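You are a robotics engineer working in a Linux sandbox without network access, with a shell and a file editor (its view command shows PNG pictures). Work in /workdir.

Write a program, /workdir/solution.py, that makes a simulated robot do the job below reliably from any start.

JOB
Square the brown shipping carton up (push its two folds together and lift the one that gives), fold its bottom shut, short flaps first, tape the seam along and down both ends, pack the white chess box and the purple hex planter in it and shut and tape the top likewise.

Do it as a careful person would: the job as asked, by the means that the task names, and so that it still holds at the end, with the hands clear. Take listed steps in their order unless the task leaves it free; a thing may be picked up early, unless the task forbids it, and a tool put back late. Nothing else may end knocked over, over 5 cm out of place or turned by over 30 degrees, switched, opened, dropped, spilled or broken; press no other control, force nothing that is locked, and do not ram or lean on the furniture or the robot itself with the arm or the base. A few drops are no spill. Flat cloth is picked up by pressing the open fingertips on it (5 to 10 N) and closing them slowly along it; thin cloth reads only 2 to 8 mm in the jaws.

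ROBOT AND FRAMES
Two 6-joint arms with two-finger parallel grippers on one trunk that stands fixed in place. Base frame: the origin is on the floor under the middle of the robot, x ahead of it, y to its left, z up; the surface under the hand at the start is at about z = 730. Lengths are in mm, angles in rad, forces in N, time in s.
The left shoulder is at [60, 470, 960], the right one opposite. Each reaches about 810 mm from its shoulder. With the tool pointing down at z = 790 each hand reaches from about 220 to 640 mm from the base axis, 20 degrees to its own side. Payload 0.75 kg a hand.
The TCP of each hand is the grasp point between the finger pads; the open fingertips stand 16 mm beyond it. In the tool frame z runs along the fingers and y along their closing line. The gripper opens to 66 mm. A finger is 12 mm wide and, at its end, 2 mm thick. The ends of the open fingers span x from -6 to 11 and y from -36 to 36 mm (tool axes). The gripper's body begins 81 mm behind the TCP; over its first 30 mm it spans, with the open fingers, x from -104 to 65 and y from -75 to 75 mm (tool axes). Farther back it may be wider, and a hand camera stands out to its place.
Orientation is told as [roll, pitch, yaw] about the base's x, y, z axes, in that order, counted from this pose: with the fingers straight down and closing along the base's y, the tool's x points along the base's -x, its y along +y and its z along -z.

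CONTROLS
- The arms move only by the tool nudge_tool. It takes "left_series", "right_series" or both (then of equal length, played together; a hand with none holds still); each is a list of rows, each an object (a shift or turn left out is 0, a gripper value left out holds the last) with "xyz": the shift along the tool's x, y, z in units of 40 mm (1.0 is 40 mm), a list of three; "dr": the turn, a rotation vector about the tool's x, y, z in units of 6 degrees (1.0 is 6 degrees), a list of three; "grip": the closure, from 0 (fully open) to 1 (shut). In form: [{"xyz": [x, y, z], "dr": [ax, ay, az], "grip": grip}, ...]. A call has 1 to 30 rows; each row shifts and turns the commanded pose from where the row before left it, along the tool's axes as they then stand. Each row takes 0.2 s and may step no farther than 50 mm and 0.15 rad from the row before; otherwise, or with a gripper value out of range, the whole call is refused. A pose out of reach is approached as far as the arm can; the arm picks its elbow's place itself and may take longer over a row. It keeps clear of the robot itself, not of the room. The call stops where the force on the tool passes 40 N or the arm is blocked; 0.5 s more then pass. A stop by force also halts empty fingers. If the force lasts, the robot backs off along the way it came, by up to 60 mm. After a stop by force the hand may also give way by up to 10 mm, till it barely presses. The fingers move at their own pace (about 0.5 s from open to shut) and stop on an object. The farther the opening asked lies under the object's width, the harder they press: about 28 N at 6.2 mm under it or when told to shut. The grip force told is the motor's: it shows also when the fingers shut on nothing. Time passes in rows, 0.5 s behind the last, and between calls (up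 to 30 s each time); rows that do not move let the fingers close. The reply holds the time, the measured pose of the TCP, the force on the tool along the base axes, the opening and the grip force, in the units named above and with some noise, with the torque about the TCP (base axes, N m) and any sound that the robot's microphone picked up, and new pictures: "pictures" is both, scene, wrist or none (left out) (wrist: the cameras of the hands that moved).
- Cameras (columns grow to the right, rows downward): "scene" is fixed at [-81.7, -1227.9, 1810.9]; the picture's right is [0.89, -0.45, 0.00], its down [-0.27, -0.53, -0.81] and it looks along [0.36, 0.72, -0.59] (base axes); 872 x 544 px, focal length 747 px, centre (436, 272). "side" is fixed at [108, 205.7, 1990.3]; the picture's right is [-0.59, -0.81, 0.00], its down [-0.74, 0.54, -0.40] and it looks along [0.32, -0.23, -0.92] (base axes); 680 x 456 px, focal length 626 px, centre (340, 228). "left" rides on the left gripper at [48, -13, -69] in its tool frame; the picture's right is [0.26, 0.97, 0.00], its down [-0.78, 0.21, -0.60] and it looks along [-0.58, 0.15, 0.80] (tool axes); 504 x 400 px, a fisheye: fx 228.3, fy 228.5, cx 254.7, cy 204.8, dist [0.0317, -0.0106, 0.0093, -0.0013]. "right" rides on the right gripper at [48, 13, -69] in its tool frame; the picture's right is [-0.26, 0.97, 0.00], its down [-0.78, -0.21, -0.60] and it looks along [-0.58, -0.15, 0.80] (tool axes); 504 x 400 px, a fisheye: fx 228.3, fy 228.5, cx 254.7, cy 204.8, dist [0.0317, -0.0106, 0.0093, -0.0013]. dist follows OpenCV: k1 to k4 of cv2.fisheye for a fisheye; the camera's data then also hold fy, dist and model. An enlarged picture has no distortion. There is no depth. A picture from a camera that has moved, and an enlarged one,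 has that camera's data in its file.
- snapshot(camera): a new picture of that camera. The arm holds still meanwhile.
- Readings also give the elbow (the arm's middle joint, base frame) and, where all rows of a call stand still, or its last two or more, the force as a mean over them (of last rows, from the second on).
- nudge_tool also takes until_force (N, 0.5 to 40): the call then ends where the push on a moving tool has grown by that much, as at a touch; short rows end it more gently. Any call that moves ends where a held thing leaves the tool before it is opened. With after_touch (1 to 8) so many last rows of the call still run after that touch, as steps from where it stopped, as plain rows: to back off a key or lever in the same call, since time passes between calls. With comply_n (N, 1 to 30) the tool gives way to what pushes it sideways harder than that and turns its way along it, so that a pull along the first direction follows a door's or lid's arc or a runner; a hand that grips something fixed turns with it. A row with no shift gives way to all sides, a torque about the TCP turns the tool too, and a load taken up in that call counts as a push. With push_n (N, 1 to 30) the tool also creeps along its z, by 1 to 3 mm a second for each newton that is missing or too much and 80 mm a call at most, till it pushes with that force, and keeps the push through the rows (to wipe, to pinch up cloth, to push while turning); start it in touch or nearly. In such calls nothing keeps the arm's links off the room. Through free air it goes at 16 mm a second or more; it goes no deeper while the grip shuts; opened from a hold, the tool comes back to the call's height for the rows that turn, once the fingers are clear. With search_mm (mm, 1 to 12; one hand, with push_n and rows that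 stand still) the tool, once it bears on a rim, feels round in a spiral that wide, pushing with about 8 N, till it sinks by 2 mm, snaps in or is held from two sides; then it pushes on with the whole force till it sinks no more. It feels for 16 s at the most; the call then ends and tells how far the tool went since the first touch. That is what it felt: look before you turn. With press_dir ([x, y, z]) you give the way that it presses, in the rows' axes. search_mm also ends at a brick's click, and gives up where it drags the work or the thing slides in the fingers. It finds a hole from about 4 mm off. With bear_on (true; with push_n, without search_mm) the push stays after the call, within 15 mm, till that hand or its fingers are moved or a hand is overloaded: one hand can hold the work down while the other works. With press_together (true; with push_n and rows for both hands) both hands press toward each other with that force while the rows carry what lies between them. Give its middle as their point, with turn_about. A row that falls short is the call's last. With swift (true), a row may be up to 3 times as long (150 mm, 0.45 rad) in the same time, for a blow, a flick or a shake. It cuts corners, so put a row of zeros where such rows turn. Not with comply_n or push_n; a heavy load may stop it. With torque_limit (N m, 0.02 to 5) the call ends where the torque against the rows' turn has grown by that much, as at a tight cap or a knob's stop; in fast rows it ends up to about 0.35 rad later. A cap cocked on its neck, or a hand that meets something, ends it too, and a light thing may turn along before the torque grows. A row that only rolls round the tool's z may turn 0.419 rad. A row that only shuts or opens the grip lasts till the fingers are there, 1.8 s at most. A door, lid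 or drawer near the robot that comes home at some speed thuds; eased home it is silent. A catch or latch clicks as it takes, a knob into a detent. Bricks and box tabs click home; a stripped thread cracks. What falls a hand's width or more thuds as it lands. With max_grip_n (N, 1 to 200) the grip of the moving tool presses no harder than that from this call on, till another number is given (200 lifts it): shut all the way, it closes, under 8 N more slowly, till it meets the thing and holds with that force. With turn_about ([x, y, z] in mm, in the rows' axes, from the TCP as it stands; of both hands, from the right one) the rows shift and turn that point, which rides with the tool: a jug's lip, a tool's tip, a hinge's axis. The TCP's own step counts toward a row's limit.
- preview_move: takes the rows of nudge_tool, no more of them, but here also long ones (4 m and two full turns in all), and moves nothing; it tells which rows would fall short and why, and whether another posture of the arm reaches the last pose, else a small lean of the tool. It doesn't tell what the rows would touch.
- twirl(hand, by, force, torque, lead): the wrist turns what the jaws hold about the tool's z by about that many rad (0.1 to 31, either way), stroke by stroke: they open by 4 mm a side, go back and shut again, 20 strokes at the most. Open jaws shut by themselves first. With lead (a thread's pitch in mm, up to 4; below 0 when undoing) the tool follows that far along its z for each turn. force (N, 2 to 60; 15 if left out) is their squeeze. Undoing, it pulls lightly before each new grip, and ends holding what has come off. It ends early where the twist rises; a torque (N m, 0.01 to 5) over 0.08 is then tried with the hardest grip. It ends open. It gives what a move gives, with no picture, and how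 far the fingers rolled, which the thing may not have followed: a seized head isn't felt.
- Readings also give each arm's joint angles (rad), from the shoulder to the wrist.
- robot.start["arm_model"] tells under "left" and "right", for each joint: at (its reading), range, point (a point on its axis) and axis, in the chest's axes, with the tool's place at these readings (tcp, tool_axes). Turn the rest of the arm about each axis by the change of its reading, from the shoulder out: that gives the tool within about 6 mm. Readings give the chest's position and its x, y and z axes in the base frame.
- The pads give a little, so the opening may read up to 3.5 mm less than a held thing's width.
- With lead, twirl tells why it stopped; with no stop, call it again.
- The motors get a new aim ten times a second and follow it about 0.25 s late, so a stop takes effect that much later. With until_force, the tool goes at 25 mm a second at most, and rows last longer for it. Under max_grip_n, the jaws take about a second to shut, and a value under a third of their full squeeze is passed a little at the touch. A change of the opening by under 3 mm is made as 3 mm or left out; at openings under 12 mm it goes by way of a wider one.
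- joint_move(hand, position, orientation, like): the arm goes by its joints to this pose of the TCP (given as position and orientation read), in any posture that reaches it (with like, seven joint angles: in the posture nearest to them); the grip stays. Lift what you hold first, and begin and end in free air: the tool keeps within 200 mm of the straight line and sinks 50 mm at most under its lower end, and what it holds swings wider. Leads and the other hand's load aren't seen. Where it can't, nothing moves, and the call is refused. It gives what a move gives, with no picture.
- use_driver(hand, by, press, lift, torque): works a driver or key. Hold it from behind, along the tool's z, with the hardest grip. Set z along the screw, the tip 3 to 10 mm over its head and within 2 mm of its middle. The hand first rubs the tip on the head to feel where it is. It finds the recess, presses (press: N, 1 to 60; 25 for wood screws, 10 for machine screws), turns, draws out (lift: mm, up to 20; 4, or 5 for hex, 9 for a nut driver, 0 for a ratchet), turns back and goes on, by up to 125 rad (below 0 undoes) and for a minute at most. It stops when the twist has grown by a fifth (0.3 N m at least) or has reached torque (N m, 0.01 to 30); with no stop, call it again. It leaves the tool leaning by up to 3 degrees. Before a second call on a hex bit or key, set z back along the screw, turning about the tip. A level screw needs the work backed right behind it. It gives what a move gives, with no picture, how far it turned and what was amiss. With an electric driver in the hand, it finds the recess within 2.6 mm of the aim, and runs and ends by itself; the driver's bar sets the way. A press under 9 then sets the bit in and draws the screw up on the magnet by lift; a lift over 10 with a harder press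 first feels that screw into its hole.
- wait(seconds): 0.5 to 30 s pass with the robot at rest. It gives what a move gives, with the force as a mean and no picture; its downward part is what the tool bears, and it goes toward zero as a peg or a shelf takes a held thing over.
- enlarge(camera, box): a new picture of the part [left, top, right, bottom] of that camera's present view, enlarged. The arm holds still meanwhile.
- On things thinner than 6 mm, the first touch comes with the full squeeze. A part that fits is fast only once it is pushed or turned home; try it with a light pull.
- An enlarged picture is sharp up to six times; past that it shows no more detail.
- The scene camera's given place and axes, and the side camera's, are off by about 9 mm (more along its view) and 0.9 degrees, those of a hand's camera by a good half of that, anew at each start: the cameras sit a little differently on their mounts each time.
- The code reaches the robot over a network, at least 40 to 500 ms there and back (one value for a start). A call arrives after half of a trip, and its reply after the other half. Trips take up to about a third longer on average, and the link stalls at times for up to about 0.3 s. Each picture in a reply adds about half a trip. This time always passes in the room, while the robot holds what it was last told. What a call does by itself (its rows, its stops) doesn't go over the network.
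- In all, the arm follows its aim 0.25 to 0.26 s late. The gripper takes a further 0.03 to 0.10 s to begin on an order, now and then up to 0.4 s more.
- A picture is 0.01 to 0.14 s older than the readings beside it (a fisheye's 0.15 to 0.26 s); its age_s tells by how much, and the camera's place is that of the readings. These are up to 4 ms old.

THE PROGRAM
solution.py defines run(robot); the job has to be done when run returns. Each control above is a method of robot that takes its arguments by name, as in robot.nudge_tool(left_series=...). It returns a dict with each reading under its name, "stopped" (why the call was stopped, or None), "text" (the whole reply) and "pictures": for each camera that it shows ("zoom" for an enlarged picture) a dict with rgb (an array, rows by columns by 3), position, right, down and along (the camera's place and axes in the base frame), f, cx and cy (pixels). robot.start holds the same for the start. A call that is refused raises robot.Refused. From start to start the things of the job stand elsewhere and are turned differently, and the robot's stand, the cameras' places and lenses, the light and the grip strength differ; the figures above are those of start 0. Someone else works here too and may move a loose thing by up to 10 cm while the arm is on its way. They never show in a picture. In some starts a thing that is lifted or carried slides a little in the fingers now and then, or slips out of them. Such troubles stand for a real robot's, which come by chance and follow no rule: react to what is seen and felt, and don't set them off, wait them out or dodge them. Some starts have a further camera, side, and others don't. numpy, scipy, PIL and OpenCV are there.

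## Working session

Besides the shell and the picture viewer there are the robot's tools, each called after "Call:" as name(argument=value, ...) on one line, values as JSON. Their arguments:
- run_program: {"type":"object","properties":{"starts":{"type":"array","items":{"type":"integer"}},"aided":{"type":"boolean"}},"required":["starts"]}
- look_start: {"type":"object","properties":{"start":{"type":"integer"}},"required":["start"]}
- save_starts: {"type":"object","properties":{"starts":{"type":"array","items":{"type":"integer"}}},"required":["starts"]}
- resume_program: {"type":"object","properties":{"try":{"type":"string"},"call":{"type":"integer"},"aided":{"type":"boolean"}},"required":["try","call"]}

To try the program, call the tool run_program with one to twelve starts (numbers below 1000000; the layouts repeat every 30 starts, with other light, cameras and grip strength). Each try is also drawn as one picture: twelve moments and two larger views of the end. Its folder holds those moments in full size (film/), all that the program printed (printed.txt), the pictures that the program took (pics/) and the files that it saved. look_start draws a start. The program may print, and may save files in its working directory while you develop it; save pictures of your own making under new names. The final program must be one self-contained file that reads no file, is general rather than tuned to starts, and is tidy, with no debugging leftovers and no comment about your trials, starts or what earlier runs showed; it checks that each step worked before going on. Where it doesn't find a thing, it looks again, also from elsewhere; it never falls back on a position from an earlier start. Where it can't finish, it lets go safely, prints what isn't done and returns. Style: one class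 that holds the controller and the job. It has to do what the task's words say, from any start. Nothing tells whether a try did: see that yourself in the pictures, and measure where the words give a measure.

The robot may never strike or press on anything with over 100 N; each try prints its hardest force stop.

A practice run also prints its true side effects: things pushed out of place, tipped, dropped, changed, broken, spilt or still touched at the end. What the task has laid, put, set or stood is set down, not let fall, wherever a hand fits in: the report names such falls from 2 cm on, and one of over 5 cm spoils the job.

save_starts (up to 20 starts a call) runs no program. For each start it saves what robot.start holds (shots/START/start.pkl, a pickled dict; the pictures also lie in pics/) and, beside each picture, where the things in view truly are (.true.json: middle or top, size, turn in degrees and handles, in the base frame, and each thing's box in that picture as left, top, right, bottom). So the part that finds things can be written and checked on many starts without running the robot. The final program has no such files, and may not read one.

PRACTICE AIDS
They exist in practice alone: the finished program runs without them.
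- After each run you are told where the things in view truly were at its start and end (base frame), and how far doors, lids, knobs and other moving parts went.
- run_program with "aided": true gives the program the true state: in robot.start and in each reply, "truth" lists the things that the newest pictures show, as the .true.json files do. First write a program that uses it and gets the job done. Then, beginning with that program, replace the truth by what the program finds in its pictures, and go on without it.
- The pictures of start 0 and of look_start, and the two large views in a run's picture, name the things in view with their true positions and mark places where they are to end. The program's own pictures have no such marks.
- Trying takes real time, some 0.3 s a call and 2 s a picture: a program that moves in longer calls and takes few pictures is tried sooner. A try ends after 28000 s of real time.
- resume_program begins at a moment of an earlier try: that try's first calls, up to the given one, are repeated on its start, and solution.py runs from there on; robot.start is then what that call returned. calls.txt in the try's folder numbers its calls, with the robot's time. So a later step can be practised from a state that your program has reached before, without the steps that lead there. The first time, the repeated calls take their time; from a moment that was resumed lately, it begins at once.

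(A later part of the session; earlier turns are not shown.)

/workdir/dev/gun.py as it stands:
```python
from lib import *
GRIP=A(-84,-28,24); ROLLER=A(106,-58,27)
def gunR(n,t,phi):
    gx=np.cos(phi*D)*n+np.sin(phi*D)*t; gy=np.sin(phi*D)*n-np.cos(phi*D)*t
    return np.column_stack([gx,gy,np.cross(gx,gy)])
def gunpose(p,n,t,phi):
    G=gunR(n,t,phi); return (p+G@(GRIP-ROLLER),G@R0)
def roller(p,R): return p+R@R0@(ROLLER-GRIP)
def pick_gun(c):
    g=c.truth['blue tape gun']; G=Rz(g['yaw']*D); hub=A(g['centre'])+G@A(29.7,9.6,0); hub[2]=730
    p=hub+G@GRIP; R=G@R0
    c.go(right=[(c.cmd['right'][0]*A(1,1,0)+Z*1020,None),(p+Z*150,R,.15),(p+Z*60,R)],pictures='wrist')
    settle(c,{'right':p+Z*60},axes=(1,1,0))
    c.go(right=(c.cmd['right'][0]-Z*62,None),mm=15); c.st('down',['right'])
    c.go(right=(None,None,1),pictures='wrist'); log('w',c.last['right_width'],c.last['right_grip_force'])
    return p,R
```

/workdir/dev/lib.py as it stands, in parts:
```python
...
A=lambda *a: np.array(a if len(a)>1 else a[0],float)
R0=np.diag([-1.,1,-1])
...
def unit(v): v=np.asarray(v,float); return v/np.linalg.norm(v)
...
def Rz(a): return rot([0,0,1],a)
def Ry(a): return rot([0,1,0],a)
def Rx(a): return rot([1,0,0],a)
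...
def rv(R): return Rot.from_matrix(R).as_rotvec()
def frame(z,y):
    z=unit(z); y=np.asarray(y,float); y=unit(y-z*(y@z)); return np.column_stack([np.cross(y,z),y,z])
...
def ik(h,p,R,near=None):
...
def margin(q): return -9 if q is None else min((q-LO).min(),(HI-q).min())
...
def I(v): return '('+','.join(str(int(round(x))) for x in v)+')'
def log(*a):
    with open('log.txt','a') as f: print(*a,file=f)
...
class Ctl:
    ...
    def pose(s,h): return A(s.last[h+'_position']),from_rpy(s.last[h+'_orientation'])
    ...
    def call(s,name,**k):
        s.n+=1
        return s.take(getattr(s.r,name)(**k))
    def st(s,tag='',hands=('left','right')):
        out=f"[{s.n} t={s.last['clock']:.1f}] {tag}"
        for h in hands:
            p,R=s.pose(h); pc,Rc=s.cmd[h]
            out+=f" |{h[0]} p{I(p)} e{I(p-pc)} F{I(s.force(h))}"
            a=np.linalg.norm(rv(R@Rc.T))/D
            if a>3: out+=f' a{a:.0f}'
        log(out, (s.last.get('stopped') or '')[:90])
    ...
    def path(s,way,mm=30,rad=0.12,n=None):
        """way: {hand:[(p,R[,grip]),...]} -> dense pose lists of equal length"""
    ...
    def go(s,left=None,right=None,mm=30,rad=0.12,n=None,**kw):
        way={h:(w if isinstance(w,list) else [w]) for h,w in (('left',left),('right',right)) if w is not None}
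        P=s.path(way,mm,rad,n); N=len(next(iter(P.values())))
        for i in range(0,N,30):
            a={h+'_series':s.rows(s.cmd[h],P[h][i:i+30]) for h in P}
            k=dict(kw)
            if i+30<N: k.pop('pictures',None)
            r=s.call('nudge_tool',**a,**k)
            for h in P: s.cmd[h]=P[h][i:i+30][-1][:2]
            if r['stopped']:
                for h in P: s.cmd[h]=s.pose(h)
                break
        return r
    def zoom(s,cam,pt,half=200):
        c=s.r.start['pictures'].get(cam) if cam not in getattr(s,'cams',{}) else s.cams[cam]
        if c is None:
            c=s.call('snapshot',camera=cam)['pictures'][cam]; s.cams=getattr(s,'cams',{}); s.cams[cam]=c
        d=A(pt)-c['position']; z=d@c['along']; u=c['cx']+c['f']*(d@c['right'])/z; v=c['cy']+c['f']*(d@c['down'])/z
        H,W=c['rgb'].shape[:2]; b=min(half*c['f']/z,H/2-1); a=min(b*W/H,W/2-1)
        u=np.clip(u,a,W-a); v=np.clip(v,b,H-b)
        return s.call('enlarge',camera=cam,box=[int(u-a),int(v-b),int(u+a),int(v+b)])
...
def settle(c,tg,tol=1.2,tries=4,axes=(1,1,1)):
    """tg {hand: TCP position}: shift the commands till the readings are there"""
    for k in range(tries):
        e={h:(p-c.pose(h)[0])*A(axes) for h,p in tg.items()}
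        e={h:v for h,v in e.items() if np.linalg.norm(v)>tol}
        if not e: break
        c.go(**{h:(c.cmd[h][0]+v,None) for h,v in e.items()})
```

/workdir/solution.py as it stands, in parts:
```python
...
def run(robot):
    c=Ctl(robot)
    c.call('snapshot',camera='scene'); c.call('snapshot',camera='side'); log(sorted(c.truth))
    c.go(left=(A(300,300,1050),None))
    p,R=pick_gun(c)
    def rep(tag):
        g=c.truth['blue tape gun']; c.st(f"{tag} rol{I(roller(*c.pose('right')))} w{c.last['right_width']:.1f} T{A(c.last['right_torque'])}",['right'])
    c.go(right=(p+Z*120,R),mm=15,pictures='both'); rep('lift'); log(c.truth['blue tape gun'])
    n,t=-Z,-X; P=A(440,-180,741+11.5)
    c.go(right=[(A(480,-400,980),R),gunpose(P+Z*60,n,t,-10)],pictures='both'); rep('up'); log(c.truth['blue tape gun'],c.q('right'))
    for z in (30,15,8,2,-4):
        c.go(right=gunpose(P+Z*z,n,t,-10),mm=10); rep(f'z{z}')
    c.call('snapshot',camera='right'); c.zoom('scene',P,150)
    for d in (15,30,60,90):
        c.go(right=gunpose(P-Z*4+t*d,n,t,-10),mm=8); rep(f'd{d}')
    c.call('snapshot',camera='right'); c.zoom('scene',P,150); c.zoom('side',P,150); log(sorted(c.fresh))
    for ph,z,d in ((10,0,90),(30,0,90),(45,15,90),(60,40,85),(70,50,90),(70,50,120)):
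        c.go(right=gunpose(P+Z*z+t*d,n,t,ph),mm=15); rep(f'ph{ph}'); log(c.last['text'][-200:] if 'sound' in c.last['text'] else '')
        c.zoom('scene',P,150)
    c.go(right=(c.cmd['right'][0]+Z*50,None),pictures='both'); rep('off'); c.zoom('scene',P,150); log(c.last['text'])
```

```bash
cd /workdir; tools/lg; tools/mont.py L -c 4 -w 400
```

```text
['back bottom', 'back top', 'back wall', 'front bottom', 'front top', 'inside', 'left bottom', 'left top', 'left wall', 'purple hex planter', 'right bottom', 'right top', 'right wall', 'white chess box']
/workdir/runs/016_start0 6 (1600, 634)
```

View /workdir/view/a.png

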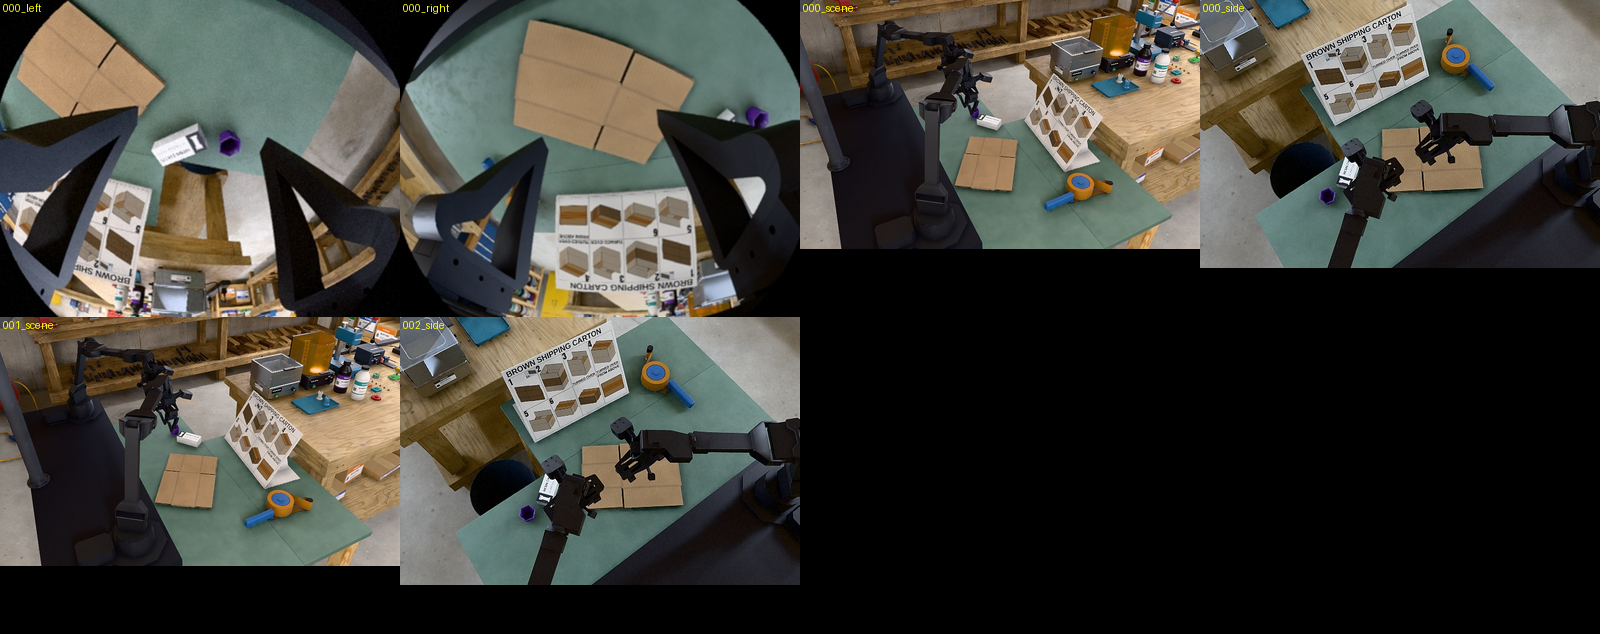

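```bash
cd /workdir; python3 - <<'E'
s=open('dev/gun.py').read()
s=s.replace("""def pick_gun(c):
""","""def pick_gun(c):
    c.go(right=[(c.cmd['right'][0]*A(1,1,0)+Z*1020,None),(A(450,-540,1000),R0)],pictures='wrist')
    if 'blue tape gun' not in c.truth: log('no gun'); c.truth['blue tape gun']={'centre':[637,-497,759],'yaw':1}
""").replace("""c.go(right=[(c.cmd['right'][0]*A(1,1,0)+Z*1020,None),(p+Z*150""","""c.go(right=[(p+Z*150""")
open('dev/gun.py','w').write(s)
E
sed -i "s/    c.call('snapshot',camera='scene'); c.call('snapshot',camera='side'); log(sorted(c.truth))//" solution.py
```

```text
(no output)
```

Call:
run_program(starts=[0], aided=true)

```text
start 0: the program ran to its end; ended at 41 s after 39 calls; force stops 0; side effects: order gun is still touched; picture: runs/017_start0/film.png
truly, at the start (base frame, mm): white chess box middle [529.0, 107.0, 749.0], turned -51.0 degrees; brown shipping carton inside top [405.0, -76.0, 803.0], turned -123.0 degrees; purple hex planter middle [491.0, 216.0, 751.0], turned -12.0 degrees; brown shipping carton back bottom flap middle [294.0, -171.0, 741.0], turned to 0.0 degrees (shut 90.0, open 0.0); brown shipping carton front bottom flap middle [370.0, -53.0, 732.0], turned to 0.0 degrees (shut 90.0, open 0.0); brown shipping carton left bottom flap middle [393.0, -26.0, 738.0], turned to 0.0 degrees (shut 90.0, open 0.0); brown shipping carton back wall middle [366.0, -218.0, 741.0], turned to 178.0 degrees (shut 90.0, open 0.0); brown shipping carton right bottom flap middle [278.0, -202.0, 734.0], turned to -0.0 degrees (shut 90.0, open 0.0); brown shipping carton left wall middle [462.0, -71.0, 738.0], turned to 2.0 degrees (shut 90.0, open 0.0); brown shipping carton right wall middle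 [347.0, -247.0, 734.0], turned to 2.0 degrees (shut 90.0, open 0.0); brown shipping carton back top flap middle [439.0, -265.0, 741.0], turned to 0.0 degrees (shut 90.0, open 0.0); brown shipping carton front top flap middle [515.0, -148.0, 732.0], turned to 0.0 degrees (shut 90.0, open 0.0); brown shipping carton left top flap middle [531.0, -116.0, 738.0], turned to 0.0 degrees (shut 90.0, open 0.0); brown shipping carton right top flap middle [416.0, -292.0, 734.0], turned to -0.0 degrees (shut 90.0, open 0.0)
truly, at the end (base frame, mm): white chess box middle [529.0, 107.0, 749.0], turned -51.0 degrees; brown shipping carton inside top [367.0, -86.0, 803.0], turned -121.0 degrees; purple hex planter middle [491.0, 216.0, 751.0], turned -12.0 degrees; blue tape gun middle [443.0, -151.0, 834.0], turned 152.0 degrees; brown shipping carton front top flap middle [480.0, -153.0, 732.0], turned to 0.0 degrees (shut 90.0, open 0.0); brown shipping carton left top flap middle [495.0, -121.0, 738.0], turned to 0.0 degrees (shut 90.0, open 0.0); brown shipping carton left wall middle [424.0, -79.0, 738.0], turned to 2.0 degrees (shut 90.0, open 0.0); brown shipping carton back top flap middle [409.0, -273.0, 741.0], turned to 0.0 degrees (shut 90.0, open 0.0); brown shipping carton back wall middle [335.0, -229.0, 741.0], turned to 178.0 degrees (shut 90.0, open 0.0); brown shipping carton right top flap middle [388.0, -301.0, 734.0], turned to -0.0 degrees (shut 90.0, open 0.0); brown shipping carton left bottom flap middle [353.0, -37.0, 738.0], turned to 0.3 degrees (shut 90.0, open 0.0); brown shipping carton front bottom flap middle [331.0, -65.0, 732.0], turned to 0.0 degrees (shut 90.0, open 0.0); brown shipping carton right wall middle [317.0, -260.0, 734.0],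 turned to 2.0 degrees (shut 90.0, open 0.0); brown shipping carton back bottom flap middle [260.0, -185.0, 740.0], turned to 0.5 degrees (shut 90.0, open 0.0); brown shipping carton right bottom flap middle [246.0, -218.0, 734.0], turned to -0.1 degrees (shut 90.0, open 0.0); carton leaflet middle [794.0, -164.0, 863.0], turned -94.0 degrees
truly, parts that move: brown shipping carton back bottom flap turns from 90 (shut) to 0 (open) degrees: 0 at the start, 0 to 0.6 on the way, 0.5 at the end; brown shipping carton front bottom flap turns from 90 (shut) to 0 (open) degrees: 0 at the start, 0 to 0 on the way, 0 at the end; brown shipping carton left bottom flap turns from 90 (shut) to 0 (open) degrees: 0 at the start, 0 to 0.4 on the way, 0.3 at the end; brown shipping carton back wall turns from 90 (shut) to 0 (open) degrees: 178 at the start, 178 to 178 on the way, 178 at the end; brown shipping carton right bottom flap turns from 90 (shut) to 0 (open) degrees: -0 at the start, -0.1 to -0 on the way, -0.1 at the end; brown shipping carton left wall turns from 90 (shut) to 0 (open) degrees: 2 at the start, 2 to 2 on the way, 2 at the end; brown shipping carton right wall turns from 90 (shut) to 0 (open) degrees: 2 at the start, 2 to 2 on the way, 2 at the end; brown shipping carton back top flap turns from 90 (shut) to 0 (open) degrees: 0 at the start, 0 to 0 on the way, 0 at the end
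```

```bash
cd /workdir; tools/lg; tools/mont.py L zoom -c 4 -w 400
```

```text
[8 t=12.8] down |r p(584,-517,750) e(0,7,-2) F(-1,0,3) 
w 20.7 27.0
[10 t=16.6] lift rol(765,-542,841) w21.1 T[-0.15  0.06  0.13] |r p(575,-515,848) e(-8,1,-26) F(1,-1,-7) a3 
{'name': 'blue tape gun', 'centre': [629.0, -496.0, 830.0], 'size': [307.0, 125.0, 58.0], 'yaw': 1.0, 'tilt': 31, 'foot_top_z': [724.0, 935.0], 'handles': [[549.0, -514.0, 879.0]]}
[11 t=22.1] up rol(436,-183,807) w21.1 T[-0.12  0.23  0.23] |r p(436,-178,999) e(-1,-2,-6) F(5,1,-4) 
{'name': 'blue tape gun', 'centre': [445.0, -150.0, 937.0], 'size': [307.0, 125.0, 58.0], 'yaw': 81.0, 'tilt': 119, 'foot_top_z': [782.0, 1093.0], 'handles': [[420.0, -197.0, 1016.0]]} [0.24 0.41 1.94 1.73 1.4  0.62]
[12 t=23.3] z30 rol(440,-182,782) w21.1 T[-0.42  0.26 -0.04] |r p(439,-178,974) e(2,-1,-1) F(2,0,0) 
[13 t=24.3] z15 rol(440,-182,767) w21.1 T[-0.4   0.22 -0.04] |r p(438,-178,959) e(1,-1,-1) F(2,0,0) 
[14 t=25.1] z8 rol(439,-182,759) w21.1 T[-0.43  0.23 -0.04] |r p(438,-177,951) e(1,0,-1) F(1,1,0) 
[15 t=25.8] z2 rol(440,-180,757) w21.1 T[-0.16  0.27  0.02] |r p(437,-178,949) e(1,0,2) F(0,-1,2) 
[16 t=26.6] z-4 rol(440,-177,755) w21.1 T[ 0.16  0.31 -0.01] |r p(438,-178,948) e(2,0,7) F(-5,-2,6) 
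[19 t=27.8] d15 rol(432,-176,754) w21.1 T[ 0.42  0.11 -0.07] |r p(429,-178,946) e(7,-1,6) F(8,1,-1) 
[20 t=28.9] d30 rol(416,-175,754) w21.1 T[ 0.48  0.06 -0.07] |r p(413,-177,946) e(6,0,5) F(7,1,-1) 
[21 t=30.2] d60 rol(387,-177,752) w21.1 T[ 0.57  0.01 -0.05] |r p(383,-178,944) e(7,-1,4) F(9,1,-2) 
[22 t=31.6] d90 rol(354,-176,751) w21.1 T[0.39 0.18 0.04] |r p(352,-177,944) e(5,0,3) F(7,1,-3) 
['back bottom', 'back top', 'back wall', 'blue tape gun', 'brown shipping carton', 'front bottom', 'front top', 'inside', 'left bottom', 'left top', 'left wall', 'purple hex planter', 'right bottom', 'right top', 'right wall', 'white chess box']
[26 t=33.5] ph10 rol(343,-177,753) w21.1 T[0.13 0.07 0.05] |r p(408,-175,934) e(-5,2,0) F(-8,-3,2) 

[28 t=35.1] ph30 rol(344,-176,753) w21.1 T[-0.12  0.19  0.06] |r p(466,-174,902) e(-5,3,-1) F(-8,0,3) 

[30 t=36.4] ph45 rol(347,-174,776) w20.7 T[0.12 0.28 0.14] |r p(503,-173,889) e(-2,4,8) F(-10,-3,8) 

[32 t=37.6] ph60 rol(357,-173,804) w20.7 T[ 0.14  0.16 -0.19] |r p(536,-173,873) e(1,4,12) F(-8,0,9) 

[34 t=38.7] ph70 rol(361,-174,822) w20.7 T[ 0.21  0.21 -0.13] |r p(549,-177,862) e(10,0,23) F(-2,0,14) a3 

[36 t=39.8] ph70 rol(337,-177,821) w20.7 T[ 0.22  0.59 -0.19] |r p(526,-183,858) e(17,-6,19) F(12,2,8) a4 

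[38 t=40.8] off rol(319,-180,842) w20.7 T[ 0.07 -0.4   0.02] |r p(508,-176,875) e(-1,1,-14) F(10,2,-12) 
3.80 times; it has an f, cx and cy of its own
/workdir/runs/017_start0 10 (1600, 804)
```

View /workdir/view/a.png

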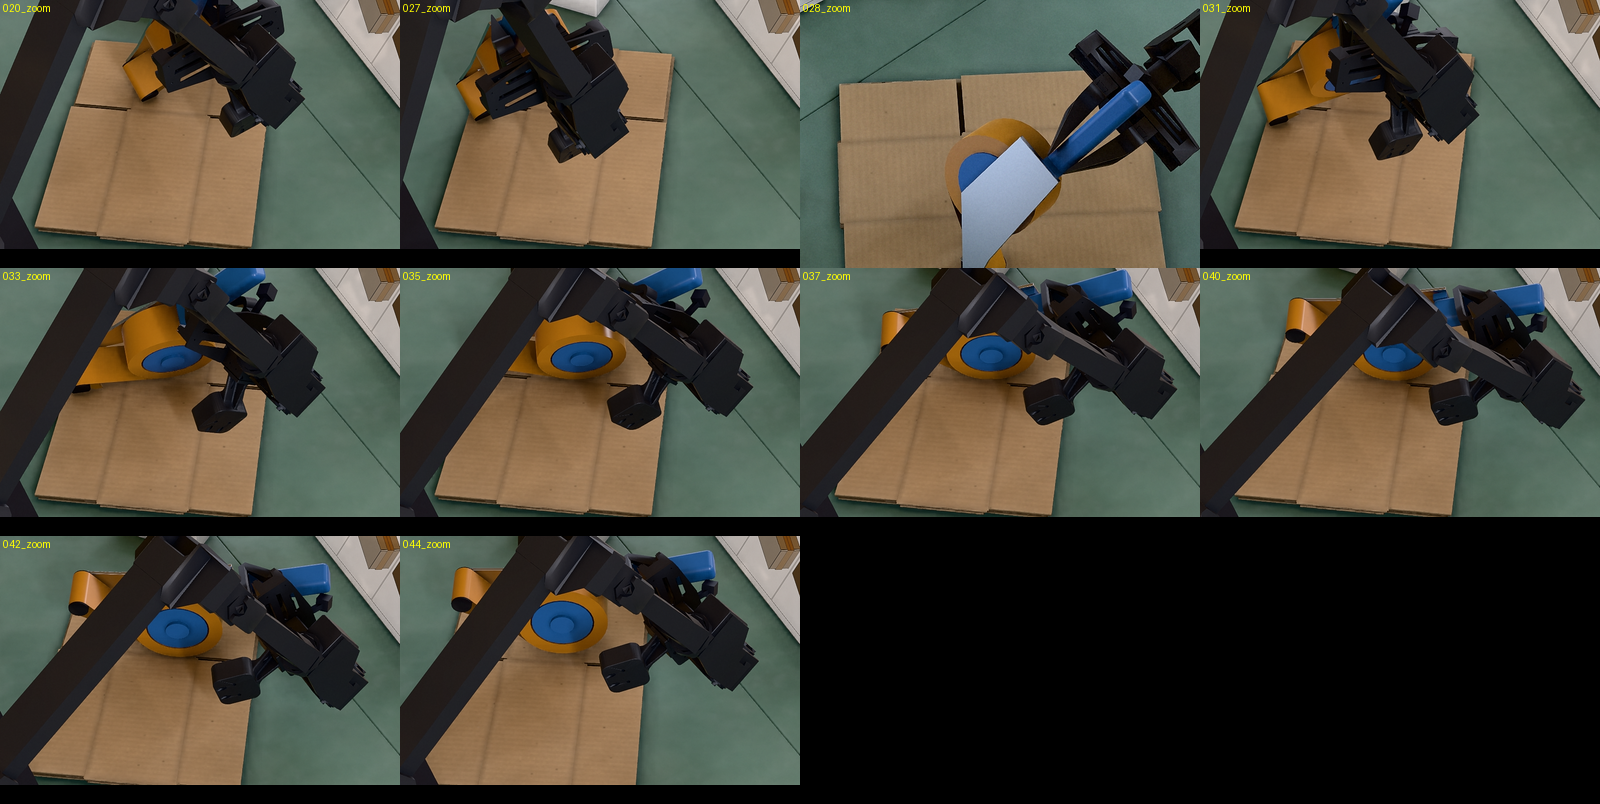

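```bash
cd /workdir; tools/mont.py L right -c 3 -w 504 -r 1 25
```

```text
/workdir/runs/017_start0 6 (1512, 800)
```

View /workdir/view/a.png

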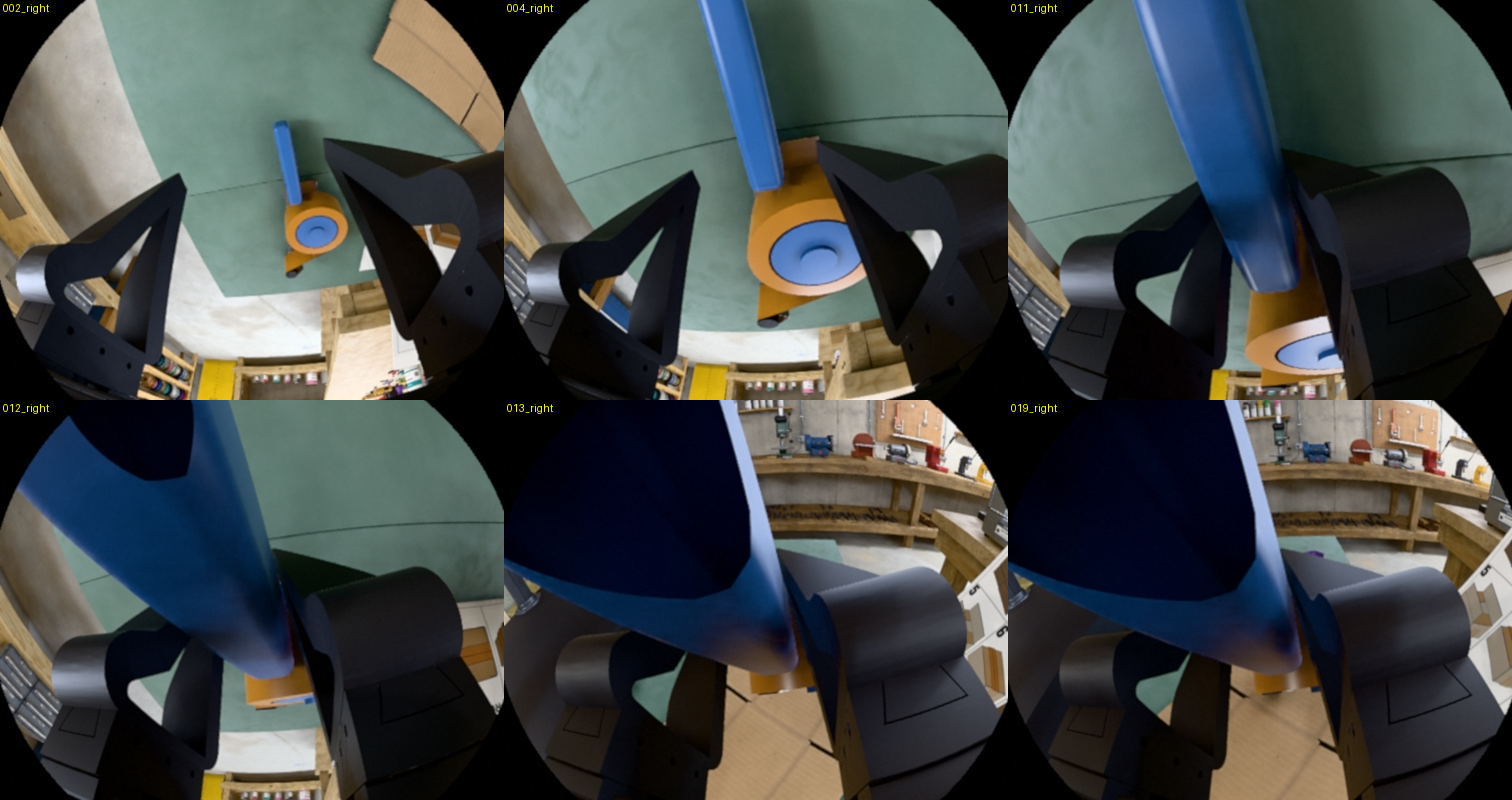

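```bash
cd /workdir
cat >> dev/gun.py <<'E'
def swivel(c):
    g=c.truth['blue tape gun']; p,R=c.pose('right'); d=A(g['centre'])-A(g['handles'][0])
    return np.arcsin(d@R[:,2]/93.3)/D
def grep(c,tag):
    g=c.truth['blue tape gun']
    c.st(f"{tag} rol{I(roller(*c.pose('right')))} sw{swivel(c):.1f}{'' if 'blue tape gun' in c.fresh else '?'} tilt{g['tilt']} foot{g['foot_top_z'][0]:.0f} w{c.last['right_width']:.1f}",['right'])
def rollup(p,R,f,lift=0):
    G=R@R0; piv=A(106,-69.5,2); P=p+G@(piv-GRIP)
    G2=G@Ry(f*20*D)@Rx(f*80*D)
    return (P+G2@(GRIP-piv)+Z*lift,G2@R0)
E
cat > solution.py <<'E'
import sys; sys.path.insert(0,'/workdir/dev')
from gun import *
def run(robot):
    c=Ctl(robot)
    c.go(left=(A(300,300,1050),None))
    p,R=pick_gun(c); c.call('snapshot',camera='scene'); grep(c,'grip')
    for f in (.25,.5,.75,1):
        c.go(right=[rollup(p,R,f-.12,8),rollup(p,R,f,8)],mm=15,rad=.08); grep(c,f'f{f}')
    c.go(right=(c.cmd['right'][0]+Z*120,None)); grep(c,'lift')
    n,t=-Z,-X; P=A(440,-180,741+11.5)
    c.go(right=[gunpose(P+Z*60,n,t,-10)]); grep(c,'up')
    for z in (30,15,8,2,-4,-10):
        c.go(right=gunpose(P+Z*z,n,t,-10),mm=10); grep(c,f'z{z}')
    c.go(left=(A(380,60,900),frame(A(0,-1,-.6),X)),pictures='wrist')
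    for d in (15,30,60,90):
        c.go(right=gunpose(P-Z*10+t*d,n,t,-10),mm=8); grep(c,f'd{d}')
    c.call('snapshot',camera='left'); c.zoom('scene',P,150); log(sorted(c.fresh))
    for ph,z,d in ((10,-10,90),(30,-10,90),(45,10,90),(60,40,85),(70,60,90),(70,60,120)):
        c.go(right=gunpose(P+Z*z+t*d,n,t,ph),mm=15); grep(c,f'ph{ph}'); log(c.last['text'][-200:] if 'sound' in c.last['text'] else '')
        c.call('snapshot',camera='left')
    c.go(right=[(c.cmd['right'][0]+Z*50,None),(A(450,-450,950),gunR(n,t,-90)@R0)]); c.zoom('scene',P,150); grep(c,'off'); 
    for a in (15,30,40,50,60):
        G=gunR(n,t,-90); c.go(right=(None,G@Rx(a*D)@R0)); c.call('wait',seconds=1); grep(c,f'lean{a}')
E
```

```text
(no output)
```

Call:
run_program(starts=[0], aided=true)

```text
start 0: the program ran to its end; ended at 68 s after 53 calls; force stops 1, the hardest at 56 N; side effects: order gun is still touched; picture: runs/018_start0/film.png
truly, at the start (base frame, mm): white chess box middle [529.0, 107.0, 749.0], turned -51.0 degrees; brown shipping carton inside top [405.0, -76.0, 803.0], turned -123.0 degrees; purple hex planter middle [491.0, 216.0, 751.0], turned -12.0 degrees; brown shipping carton back bottom flap middle [294.0, -171.0, 741.0], turned to 0.0 degrees (shut 90.0, open 0.0); brown shipping carton front bottom flap middle [370.0, -53.0, 732.0], turned to 0.0 degrees (shut 90.0, open 0.0); brown shipping carton left bottom flap middle [393.0, -26.0, 738.0], turned to 0.0 degrees (shut 90.0, open 0.0); brown shipping carton back wall middle [366.0, -218.0, 741.0], turned to 178.0 degrees (shut 90.0, open 0.0); brown shipping carton right bottom flap middle [278.0, -202.0, 734.0], turned to -0.0 degrees (shut 90.0, open 0.0); brown shipping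 carton left wall middle [462.0, -71.0, 738.0], turned to 2.0 degrees (shut 90.0, open 0.0); brown shipping carton right wall middle [347.0, -247.0, 734.0], turned to 2.0 degrees (shut 90.0, open 0.0); brown shipping carton back top flap middle [439.0, -265.0, 741.0], turned to 0.0 degrees (shut 90.0, open 0.0); brown shipping carton front top flap middle [515.0, -148.0, 732.0], turned to 0.0 degrees (shut 90.0, open 0.0); brown shipping carton left top flap middle [531.0, -116.0, 738.0], turned to 0.0 degrees (shut 90.0, open 0.0); brown shipping carton right top flap middle [416.0, -292.0, 734.0], turned to -0.0 degrees (shut 90.0, open 0.0)
truly, at the end (base frame, mm): brown shipping carton middle [438.0, -91.0, 732.0], turned -129.0 degrees; white chess box middle [529.0, 107.0, 749.0], turned -51.0 degrees; brown shipping carton inside top [403.0, -63.0, 804.0], turned -129.0 degrees; purple hex planter middle [491.0, 216.0, 751.0], turned -12.0 degrees; blue tape gun middle [499.0, -478.0, 937.0], turned -18.0 degrees; brown shipping carton left bottom flap middle [396.0, -12.0, 738.0], turned to 0.0 degrees (shut 90.0, open 0.0); brown shipping carton front bottom flap middle [371.0, -37.0, 732.0], turned to -0.0 degrees (shut 90.0, open 0.0); brown shipping carton left wall middle [460.0, -64.0, 738.0], turned to 2.0 degrees (shut 90.0, open 0.0); brown shipping carton right top flap middle [391.0, -279.0, 734.0], turned to -0.0 degrees (shut 90.0, open 0.0); brown shipping carton back bottom flap middle [283.0, -145.0, 741.0], turned to 0.0 degrees (shut 90.0, open 0.0); brown shipping carton back top flap middle [416.0, -254.0, 740.0], turned to 0.5 degrees (shut 90.0, open 0.0); brown shipping carton left top flap middle [524.0, -116.0, 738.0], turned to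 0.0 degrees (shut 90.0, open 0.0); brown shipping carton front top flap middle [505.0, -146.0, 732.0], turned to 0.0 degrees (shut 90.0, open 0.0); brown shipping carton back wall middle [350.0, -200.0, 741.0], turned to 178.0 degrees (shut 90.0, open 0.0); brown shipping carton right bottom flap middle [263.0, -175.0, 734.0], turned to 0.0 degrees (shut 90.0, open 0.0); brown shipping carton right wall middle [327.0, -227.0, 734.0], turned to 2.0 degrees (shut 90.0, open 0.0)
truly, parts that move: brown shipping carton back bottom flap turns from 90 (shut) to 0 (open) degrees: 0 at the start, 0 to 0 on the way, 0 at the end; brown shipping carton front bottom flap turns from 90 (shut) to 0 (open) degrees: 0 at the start, 0 to 0 on the way, -0 at the end; brown shipping carton left bottom flap turns from 90 (shut) to 0 (open) degrees: 0 at the start, 0 to 0 on the way, 0 at the end; brown shipping carton back wall turns from 90 (shut) to 0 (open) degrees: 178 at the start, 178 to 178 on the way, 178 at the end; brown shipping carton right bottom flap turns from 90 (shut) to 0 (open) degrees: -0 at the start, -0 to -0 on the way, 0 at the end; brown shipping carton left wall turns from 90 (shut) to 0 (open) degrees: 2 at the start, 2 to 2 on the way, 2 at the end; brown shipping carton right wall turns from 90 (shut) to 0 (open) degrees: 2 at the start, 2 to 2 on the way, 2 at the end; brown shipping carton back top flap turns from 90 (shut) to 0 (open) degrees: 0 at the start, 0 to 0.6 on the way, 0.5 at the end
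```

```bash
cd /workdir; tools/lg; tools/mont.py L left zoom -c 4 -w 400 -r 1 100
```

```text
[8 t=12.8] down |r p(584,-515,750) e(0,7,-2) F(-1,0,4) 
w 22.2 27.9
[10 t=14.3] grip rol(775,-542,751) sw0.2 tilt0 foot730 w22.2 |r p(584,-515,749) e(0,7,-3) F(9,0,5) 
[11 t=16.2] f0.25 rol(773,-545,758) sw0.6 tilt19 foot727 w21.8 |r p(584,-520,784) e(-3,7,-7) F(-15,4,2) 
[12 t=18.1] f0.5 rol(777,-551,758) sw0.4 tilt39 foot724 w21.8 |r p(593,-532,809) e(-1,8,-7) F(-20,8,1) 
[13 t=19.2] f0.75 rol(777,-552,758) sw-0.5 tilt41 foot724 w21.8 |r p(593,-533,812) e(-9,23,-22) F(-2,1,0) a17 
[14 t=20.0] f1 rol(776,-552,757) sw-0.1 tilt42 foot724 w21.8 |r p(592,-533,812) e(-18,39,-34) F(9,-1,-1) a36 
[15 t=21.4] lift rol(747,-497,835) sw37.8 tilt58 foot720 w21.8 |r p(566,-476,896) e(-44,95,-71) F(19,-6,-7) a36 
[16 t=24.5] up rol(577,-356,679) sw-21.5 tilt22 foot726 w25.9 |r p(457,-259,794) e(0,0,0) F(-5,2,0) stopped in row 13 (right hand): the force on the tool passed its limit at 56 N (the readin
[17 t=29.1] z30 rol(443,-193,770) sw-19.2 tilt66 foot747 w20.7 |r p(446,-186,962) e(9,-9,-13) F(9,1,-11) 
[18 t=30.1] z15 rol(446,-191,767) sw-19.5 tilt66 foot744 w20.7 |r p(446,-186,960) e(10,-9,0) F(2,-1,0) 
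[19 t=30.8] z8 rol(446,-191,760) sw-19.5 tilt66 foot736 w20.7 |r p(446,-185,952) e(9,-8,0) F(1,-1,0) 
[20 t=31.6] z2 rol(446,-189,758) sw-20.0 tilt67 foot734 w20.7 |r p(446,-186,950) e(9,-9,3) F(-2,0,4) 
[21 t=32.4] z-4 rol(446,-189,751) sw-23.3 tilt63 foot733 w20.7 |r p(445,-185,943) e(9,-8,2) F(-2,-1,4) 
[22 t=33.1] z-10 rol(447,-187,750) sw-24.4 tilt63 foot733 w20.7 |r p(446,-185,943) e(9,-8,8) F(-6,-2,11) 
[24 t=37.9] d15 rol(441,-188,750) sw-23.8 tilt63 foot733 w20.7 |r p(437,-187,942) e(15,-10,8) F(8,0,7) 
[25 t=38.9] d30 rol(424,-188,750) sw-23.8 tilt63 foot733 w20.7 |r p(421,-187,942) e(14,-10,7) F(8,0,5) 
[26 t=40.3] d60 rol(394,-186,749) sw-23.8 tilt63 foot733 w20.7 |r p(391,-185,941) e(14,-8,6) F(7,0,5) 
[27 t=41.6] d90 rol(363,-186,747) sw-23.7 tilt63 foot732 w20.7 |r p(360,-184,940) e(14,-7,5) F(7,1,3) 
['back bottom', 'back top', 'back wall', 'blue tape gun', 'brown shipping carton', 'front bottom', 'front top', 'inside', 'left bottom', 'left top', 'left wall', 'purple hex planter', 'right bottom', 'right top', 'right wall', 'white chess box']
[30 t=43.4] ph10 rol(349,-185,744) sw-25.8 tilt65 foot704 w20.7 |r p(414,-182,925) e(2,-5,1) F(-7,0,3) 

[32 t=45.0] ph30 rol(353,-185,744) sw-27.6 tilt71 foot673 w20.7 |r p(476,-184,892) e(5,-7,0) F(-8,-1,3) 

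[34 t=46.3] ph45 rol(355,-182,772) sw-28.7 tilt77 foot683 w20.7 |r p(511,-183,884) e(6,-6,9) F(-7,0,9) 

[36 t=47.5] ph60 rol(360,-182,799) sw-29.5 tilt82 foot698 w20.7 |r p(540,-184,868) e(6,-7,7) F(-8,-1,7) 

[38 t=48.6] ph70 rol(360,-184,820) sw-29.4 tilt87 foot714 w20.7 |r p(548,-187,857) e(10,-10,7) F(-7,-1,8) 

[40 t=49.6] ph70 rol(336,-186,821) sw-29.4 tilt88 foot715 w20.7 |r p(525,-191,855) e(16,-14,6) F(12,2,0) 

[43 t=55.5] off rol(637,-461,897) sw-18.1 tilt80 foot859 w20.7 |r p(450,-455,939) e(0,-5,-11) F(1,2,-9) a4 
[45 t=58.3] lean15 rol(639,-457,910) sw-18.4 tilt94 foot852 w20.7 |r p(450,-458,947) e(0,-8,-3) F(-7,3,2) 
[47 t=61.1] lean30 rol(642,-449,915) sw-19.3 tilt108 foot829 w20.7 |r p(452,-456,949) e(2,-6,-1) F(-4,1,1) 
[49 t=63.5] lean40 rol(642,-449,915) sw-19.6 tilt108 foot829 w20.7 |r p(452,-456,949) e(2,-6,-1) F(-3,1,0) a11 
[51 t=65.8] lean50 rol(643,-448,915) sw-19.6 tilt108 foot828 w20.7 |r p(453,-455,949) e(3,-5,-1) F(-2,1,1) a20 
[53 t=68.2] lean60 rol(644,-448,914) sw-19.1 tilt108 foot827 w20.7 |r p(454,-454,948) e(4,-4,-2) F(3,-1,-3) a30 
/workdir/runs/018_start0 10 (1600, 951)
```

View /workdir/view/a.png

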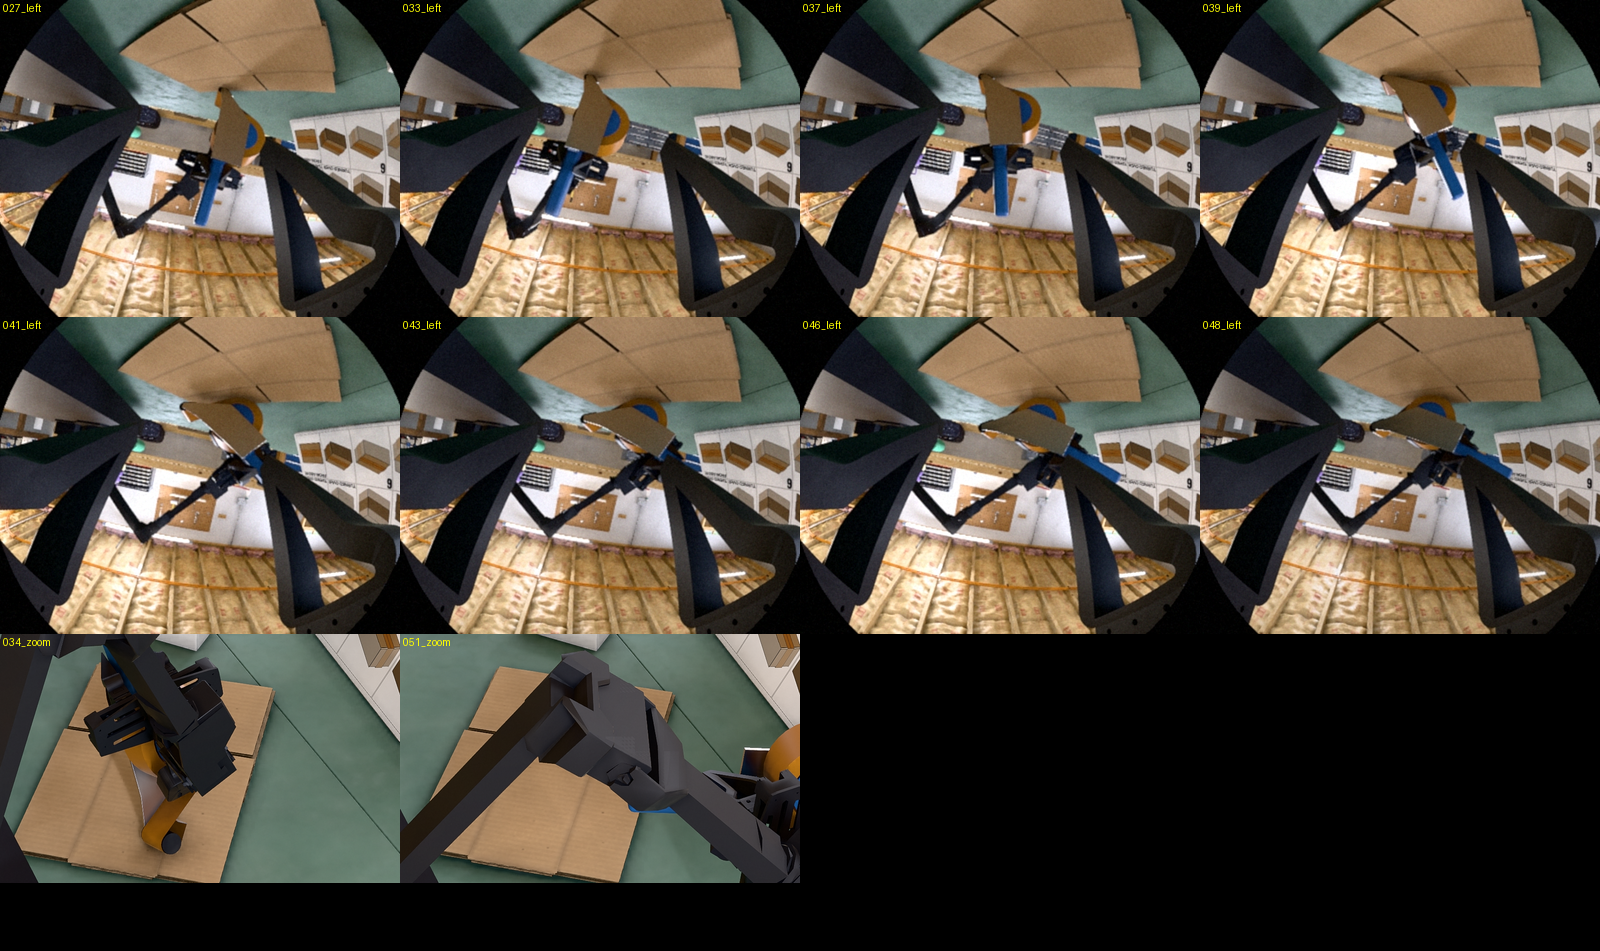

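```bash
cd /workdir; python3 - <<'E'
s=open('dev/lib.py').read()
s=s.replace("""        for i in range(0,N,30):
            a={h+'_series'""","""        for h in P:
            q=s.q(h)
            for t in P[h]:
                q=ik(h,t[0],t[1],q)
                if margin(q)<0.01: raise RuntimeError(f'{h} cannot reach {I(t[0])} z{I(t[1][:,2]*100)} q={q}')
        for i in range(0,N,30):
            a={h+'_series'""")
open('dev/lib.py','w').write(s)
E
cat > dev/gun.py <<'E'
from lib import *
from scipy.optimize import least_squares
GRIP=A(-78,-28,24); ROLLER=A(106,-58,27)
def gunR(n,t,phi):
    gx=np.cos(phi*D)*n+np.sin(phi*D)*t; gy=np.sin(phi*D)*n-np.cos(phi*D)*t
    return np.column_stack([gx,gy,np.cross(gx,gy)])
def gunpose(c,p,n,t,phi):
    r,M=c.hold; R=gunR(n,t,phi)@M.T; return (p-R@r,R)
def roller(c):
    p,R=c.pose('right'); return p+R@c.hold[0]
def gun_true(c):
    g=c.truth['blue tape gun']; G0=c.pose('right')[1]@c.hold[1]; d=A(g['handles'][0])-A(g['centre'])
    def f(w):
        G=Rot.from_rotvec(w).as_matrix()@G0
        return np.r_[G@A(-93.3,-18.4,0)-d,(np.arccos(G[2,2])/D-g['tilt'])*1.5,w*3]
    G=Rot.from_rotvec(least_squares(f,np.zeros(3)).x).as_matrix()@G0
    return A(g['centre'])+G@(A(29.7,9.6,-29)+ROLLER),G
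def regrip(c):
    r,G=gun_true(c); p,R=c.pose('right'); c.hold=(R.T@(r-p),R.T@G)
def grep(c,tag):
    r,G=gun_true(c); p,R=c.pose('right'); e=rv((R@c.hold[1]).T@G)/D
    c.st(f"{tag} rol{I(r)} dr{I(r-roller(c))} rot{I(e)}{'' if 'blue tape gun' in c.fresh else '?'} lean{np.arcsin(G[2,2])/D:.0f} w{c.last['right_width']:.1f}",['right'])
def pick_gun(c,pre=25):
    c.go(right=[(c.cmd['right'][0]*A(1,1,0)+Z*1020,None),(A(450,-540,1000),R0)],pictures='wrist')
    g=c.truth['blue tape gun']; G=Rz(g['yaw']*D); hub=A(g['centre'])+G@A(29.7,9.6,0); hub[2]=730
    p=hub+G@GRIP; R=G@Ry(-pre*D)@R0; c.hold=(R.T@G@(ROLLER-GRIP),R.T@G); up=p-R[:,2]*60
    c.go(right=[(up+Z*80,R,.15),(up,R)])
    settle(c,{'right':up},axes=(1,1,0))
    c.go(right=(c.cmd['right'][0]+R[:,2]*61,None),mm=15)
    c.go(right=(None,None,1),pictures='wrist'); grep(c,'grip')
    return p,R
E
cat > solution.py <<'E'
import sys; sys.path.insert(0,'/workdir/dev')
from gun import *
def run(robot):
    c=Ctl(robot)
    c.go(left=(A(300,300,1050),None))
    p,R=pick_gun(c)
    c.go(right=(p+Z*120-X*30,R),mm=15,pictures='both'); grep(c,'lift'); regrip(c)
    t=unit(A(-.87,.5,0)); n=-Z; P=A(460,-210,741+11.5)
    c.go(right=[(A(480,-400,980),R),gunpose(c,P+Z*60,n,t,0)]); grep(c,'up'); regrip(c)
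    c.go(right=[gunpose(c,P+Z*30,n,t,0)]); grep(c,'up'); regrip(c)
    for z in (15,5,-2,-8):
        c.go(right=gunpose(c,P+Z*z,n,t,0),mm=10); grep(c,f'z{z}')
    c.go(left=(A(440,20,830),frame(A(0,-1,-.6),-X)),pictures='wrist')
    for d in (15,30,60,90):
        c.go(right=gunpose(c,P-Z*8+t*d,n,t,0),mm=8); grep(c,f'd{d}')
    c.call('snapshot',camera='left'); c.zoom('scene',P,150); log(sorted(c.fresh))
    for ph,z,d in ((15,-8,90),(30,-8,90),(45,10,90),(55,30,85),(60,50,90),(60,50,120)):
        c.go(right=gunpose(c,P+Z*z+t*d,n,t,ph),mm=15); grep(c,f'ph{ph}'); log(c.last['text'][-200:] if 'sound' in c.last['text'] else '')
        c.call('snapshot',camera='left')
    c.go(right=[(c.cmd['right'][0]+Z*50,None),(A(400,-500,950),R)]); c.zoom('scene',P,150); c.zoom('side',P,150); grep(c,'off')
E
cat > /tmp/chk.py <<'E'
import sys; sys.path.insert(0,'/workdir/dev')
from gun import *
class c: pass
R=Ry(-30*D)@R0; c.hold=(R.T@(ROLLER-GRIP),R.T)
t=unit(A(-.87,.5,0)); n=-Z; P=A(460,-210,741+11.5)
for ph,z,d in ((0,60,0),(0,0,0),(0,0,90),(30,0,90),(60,50,90),(60,50,120)): print(ik('right',*gunpose(c,P+Z*z+t*d,n,t,ph)))
print(ik('left',A(440,20,830),frame(A(0,-1,-.6),-X)))
E
python3 /tmp/chk.py
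```

```text
[0.28 0.13 1.98 1.39 0.66 1.35]
[0.28 0.25 2.05 1.64 0.65 1.03]
[0.5  0.1  2.27 1.95 0.51 0.84]
[0.19 0.45 1.94 1.55 0.96 1.44]
[0.06 0.78 1.58 1.47 1.31 1.92]
[0.1  0.72 1.71 1.52 1.28 1.85]
[0.63 0.76 1.55 1.52 0.77 1.03]
```

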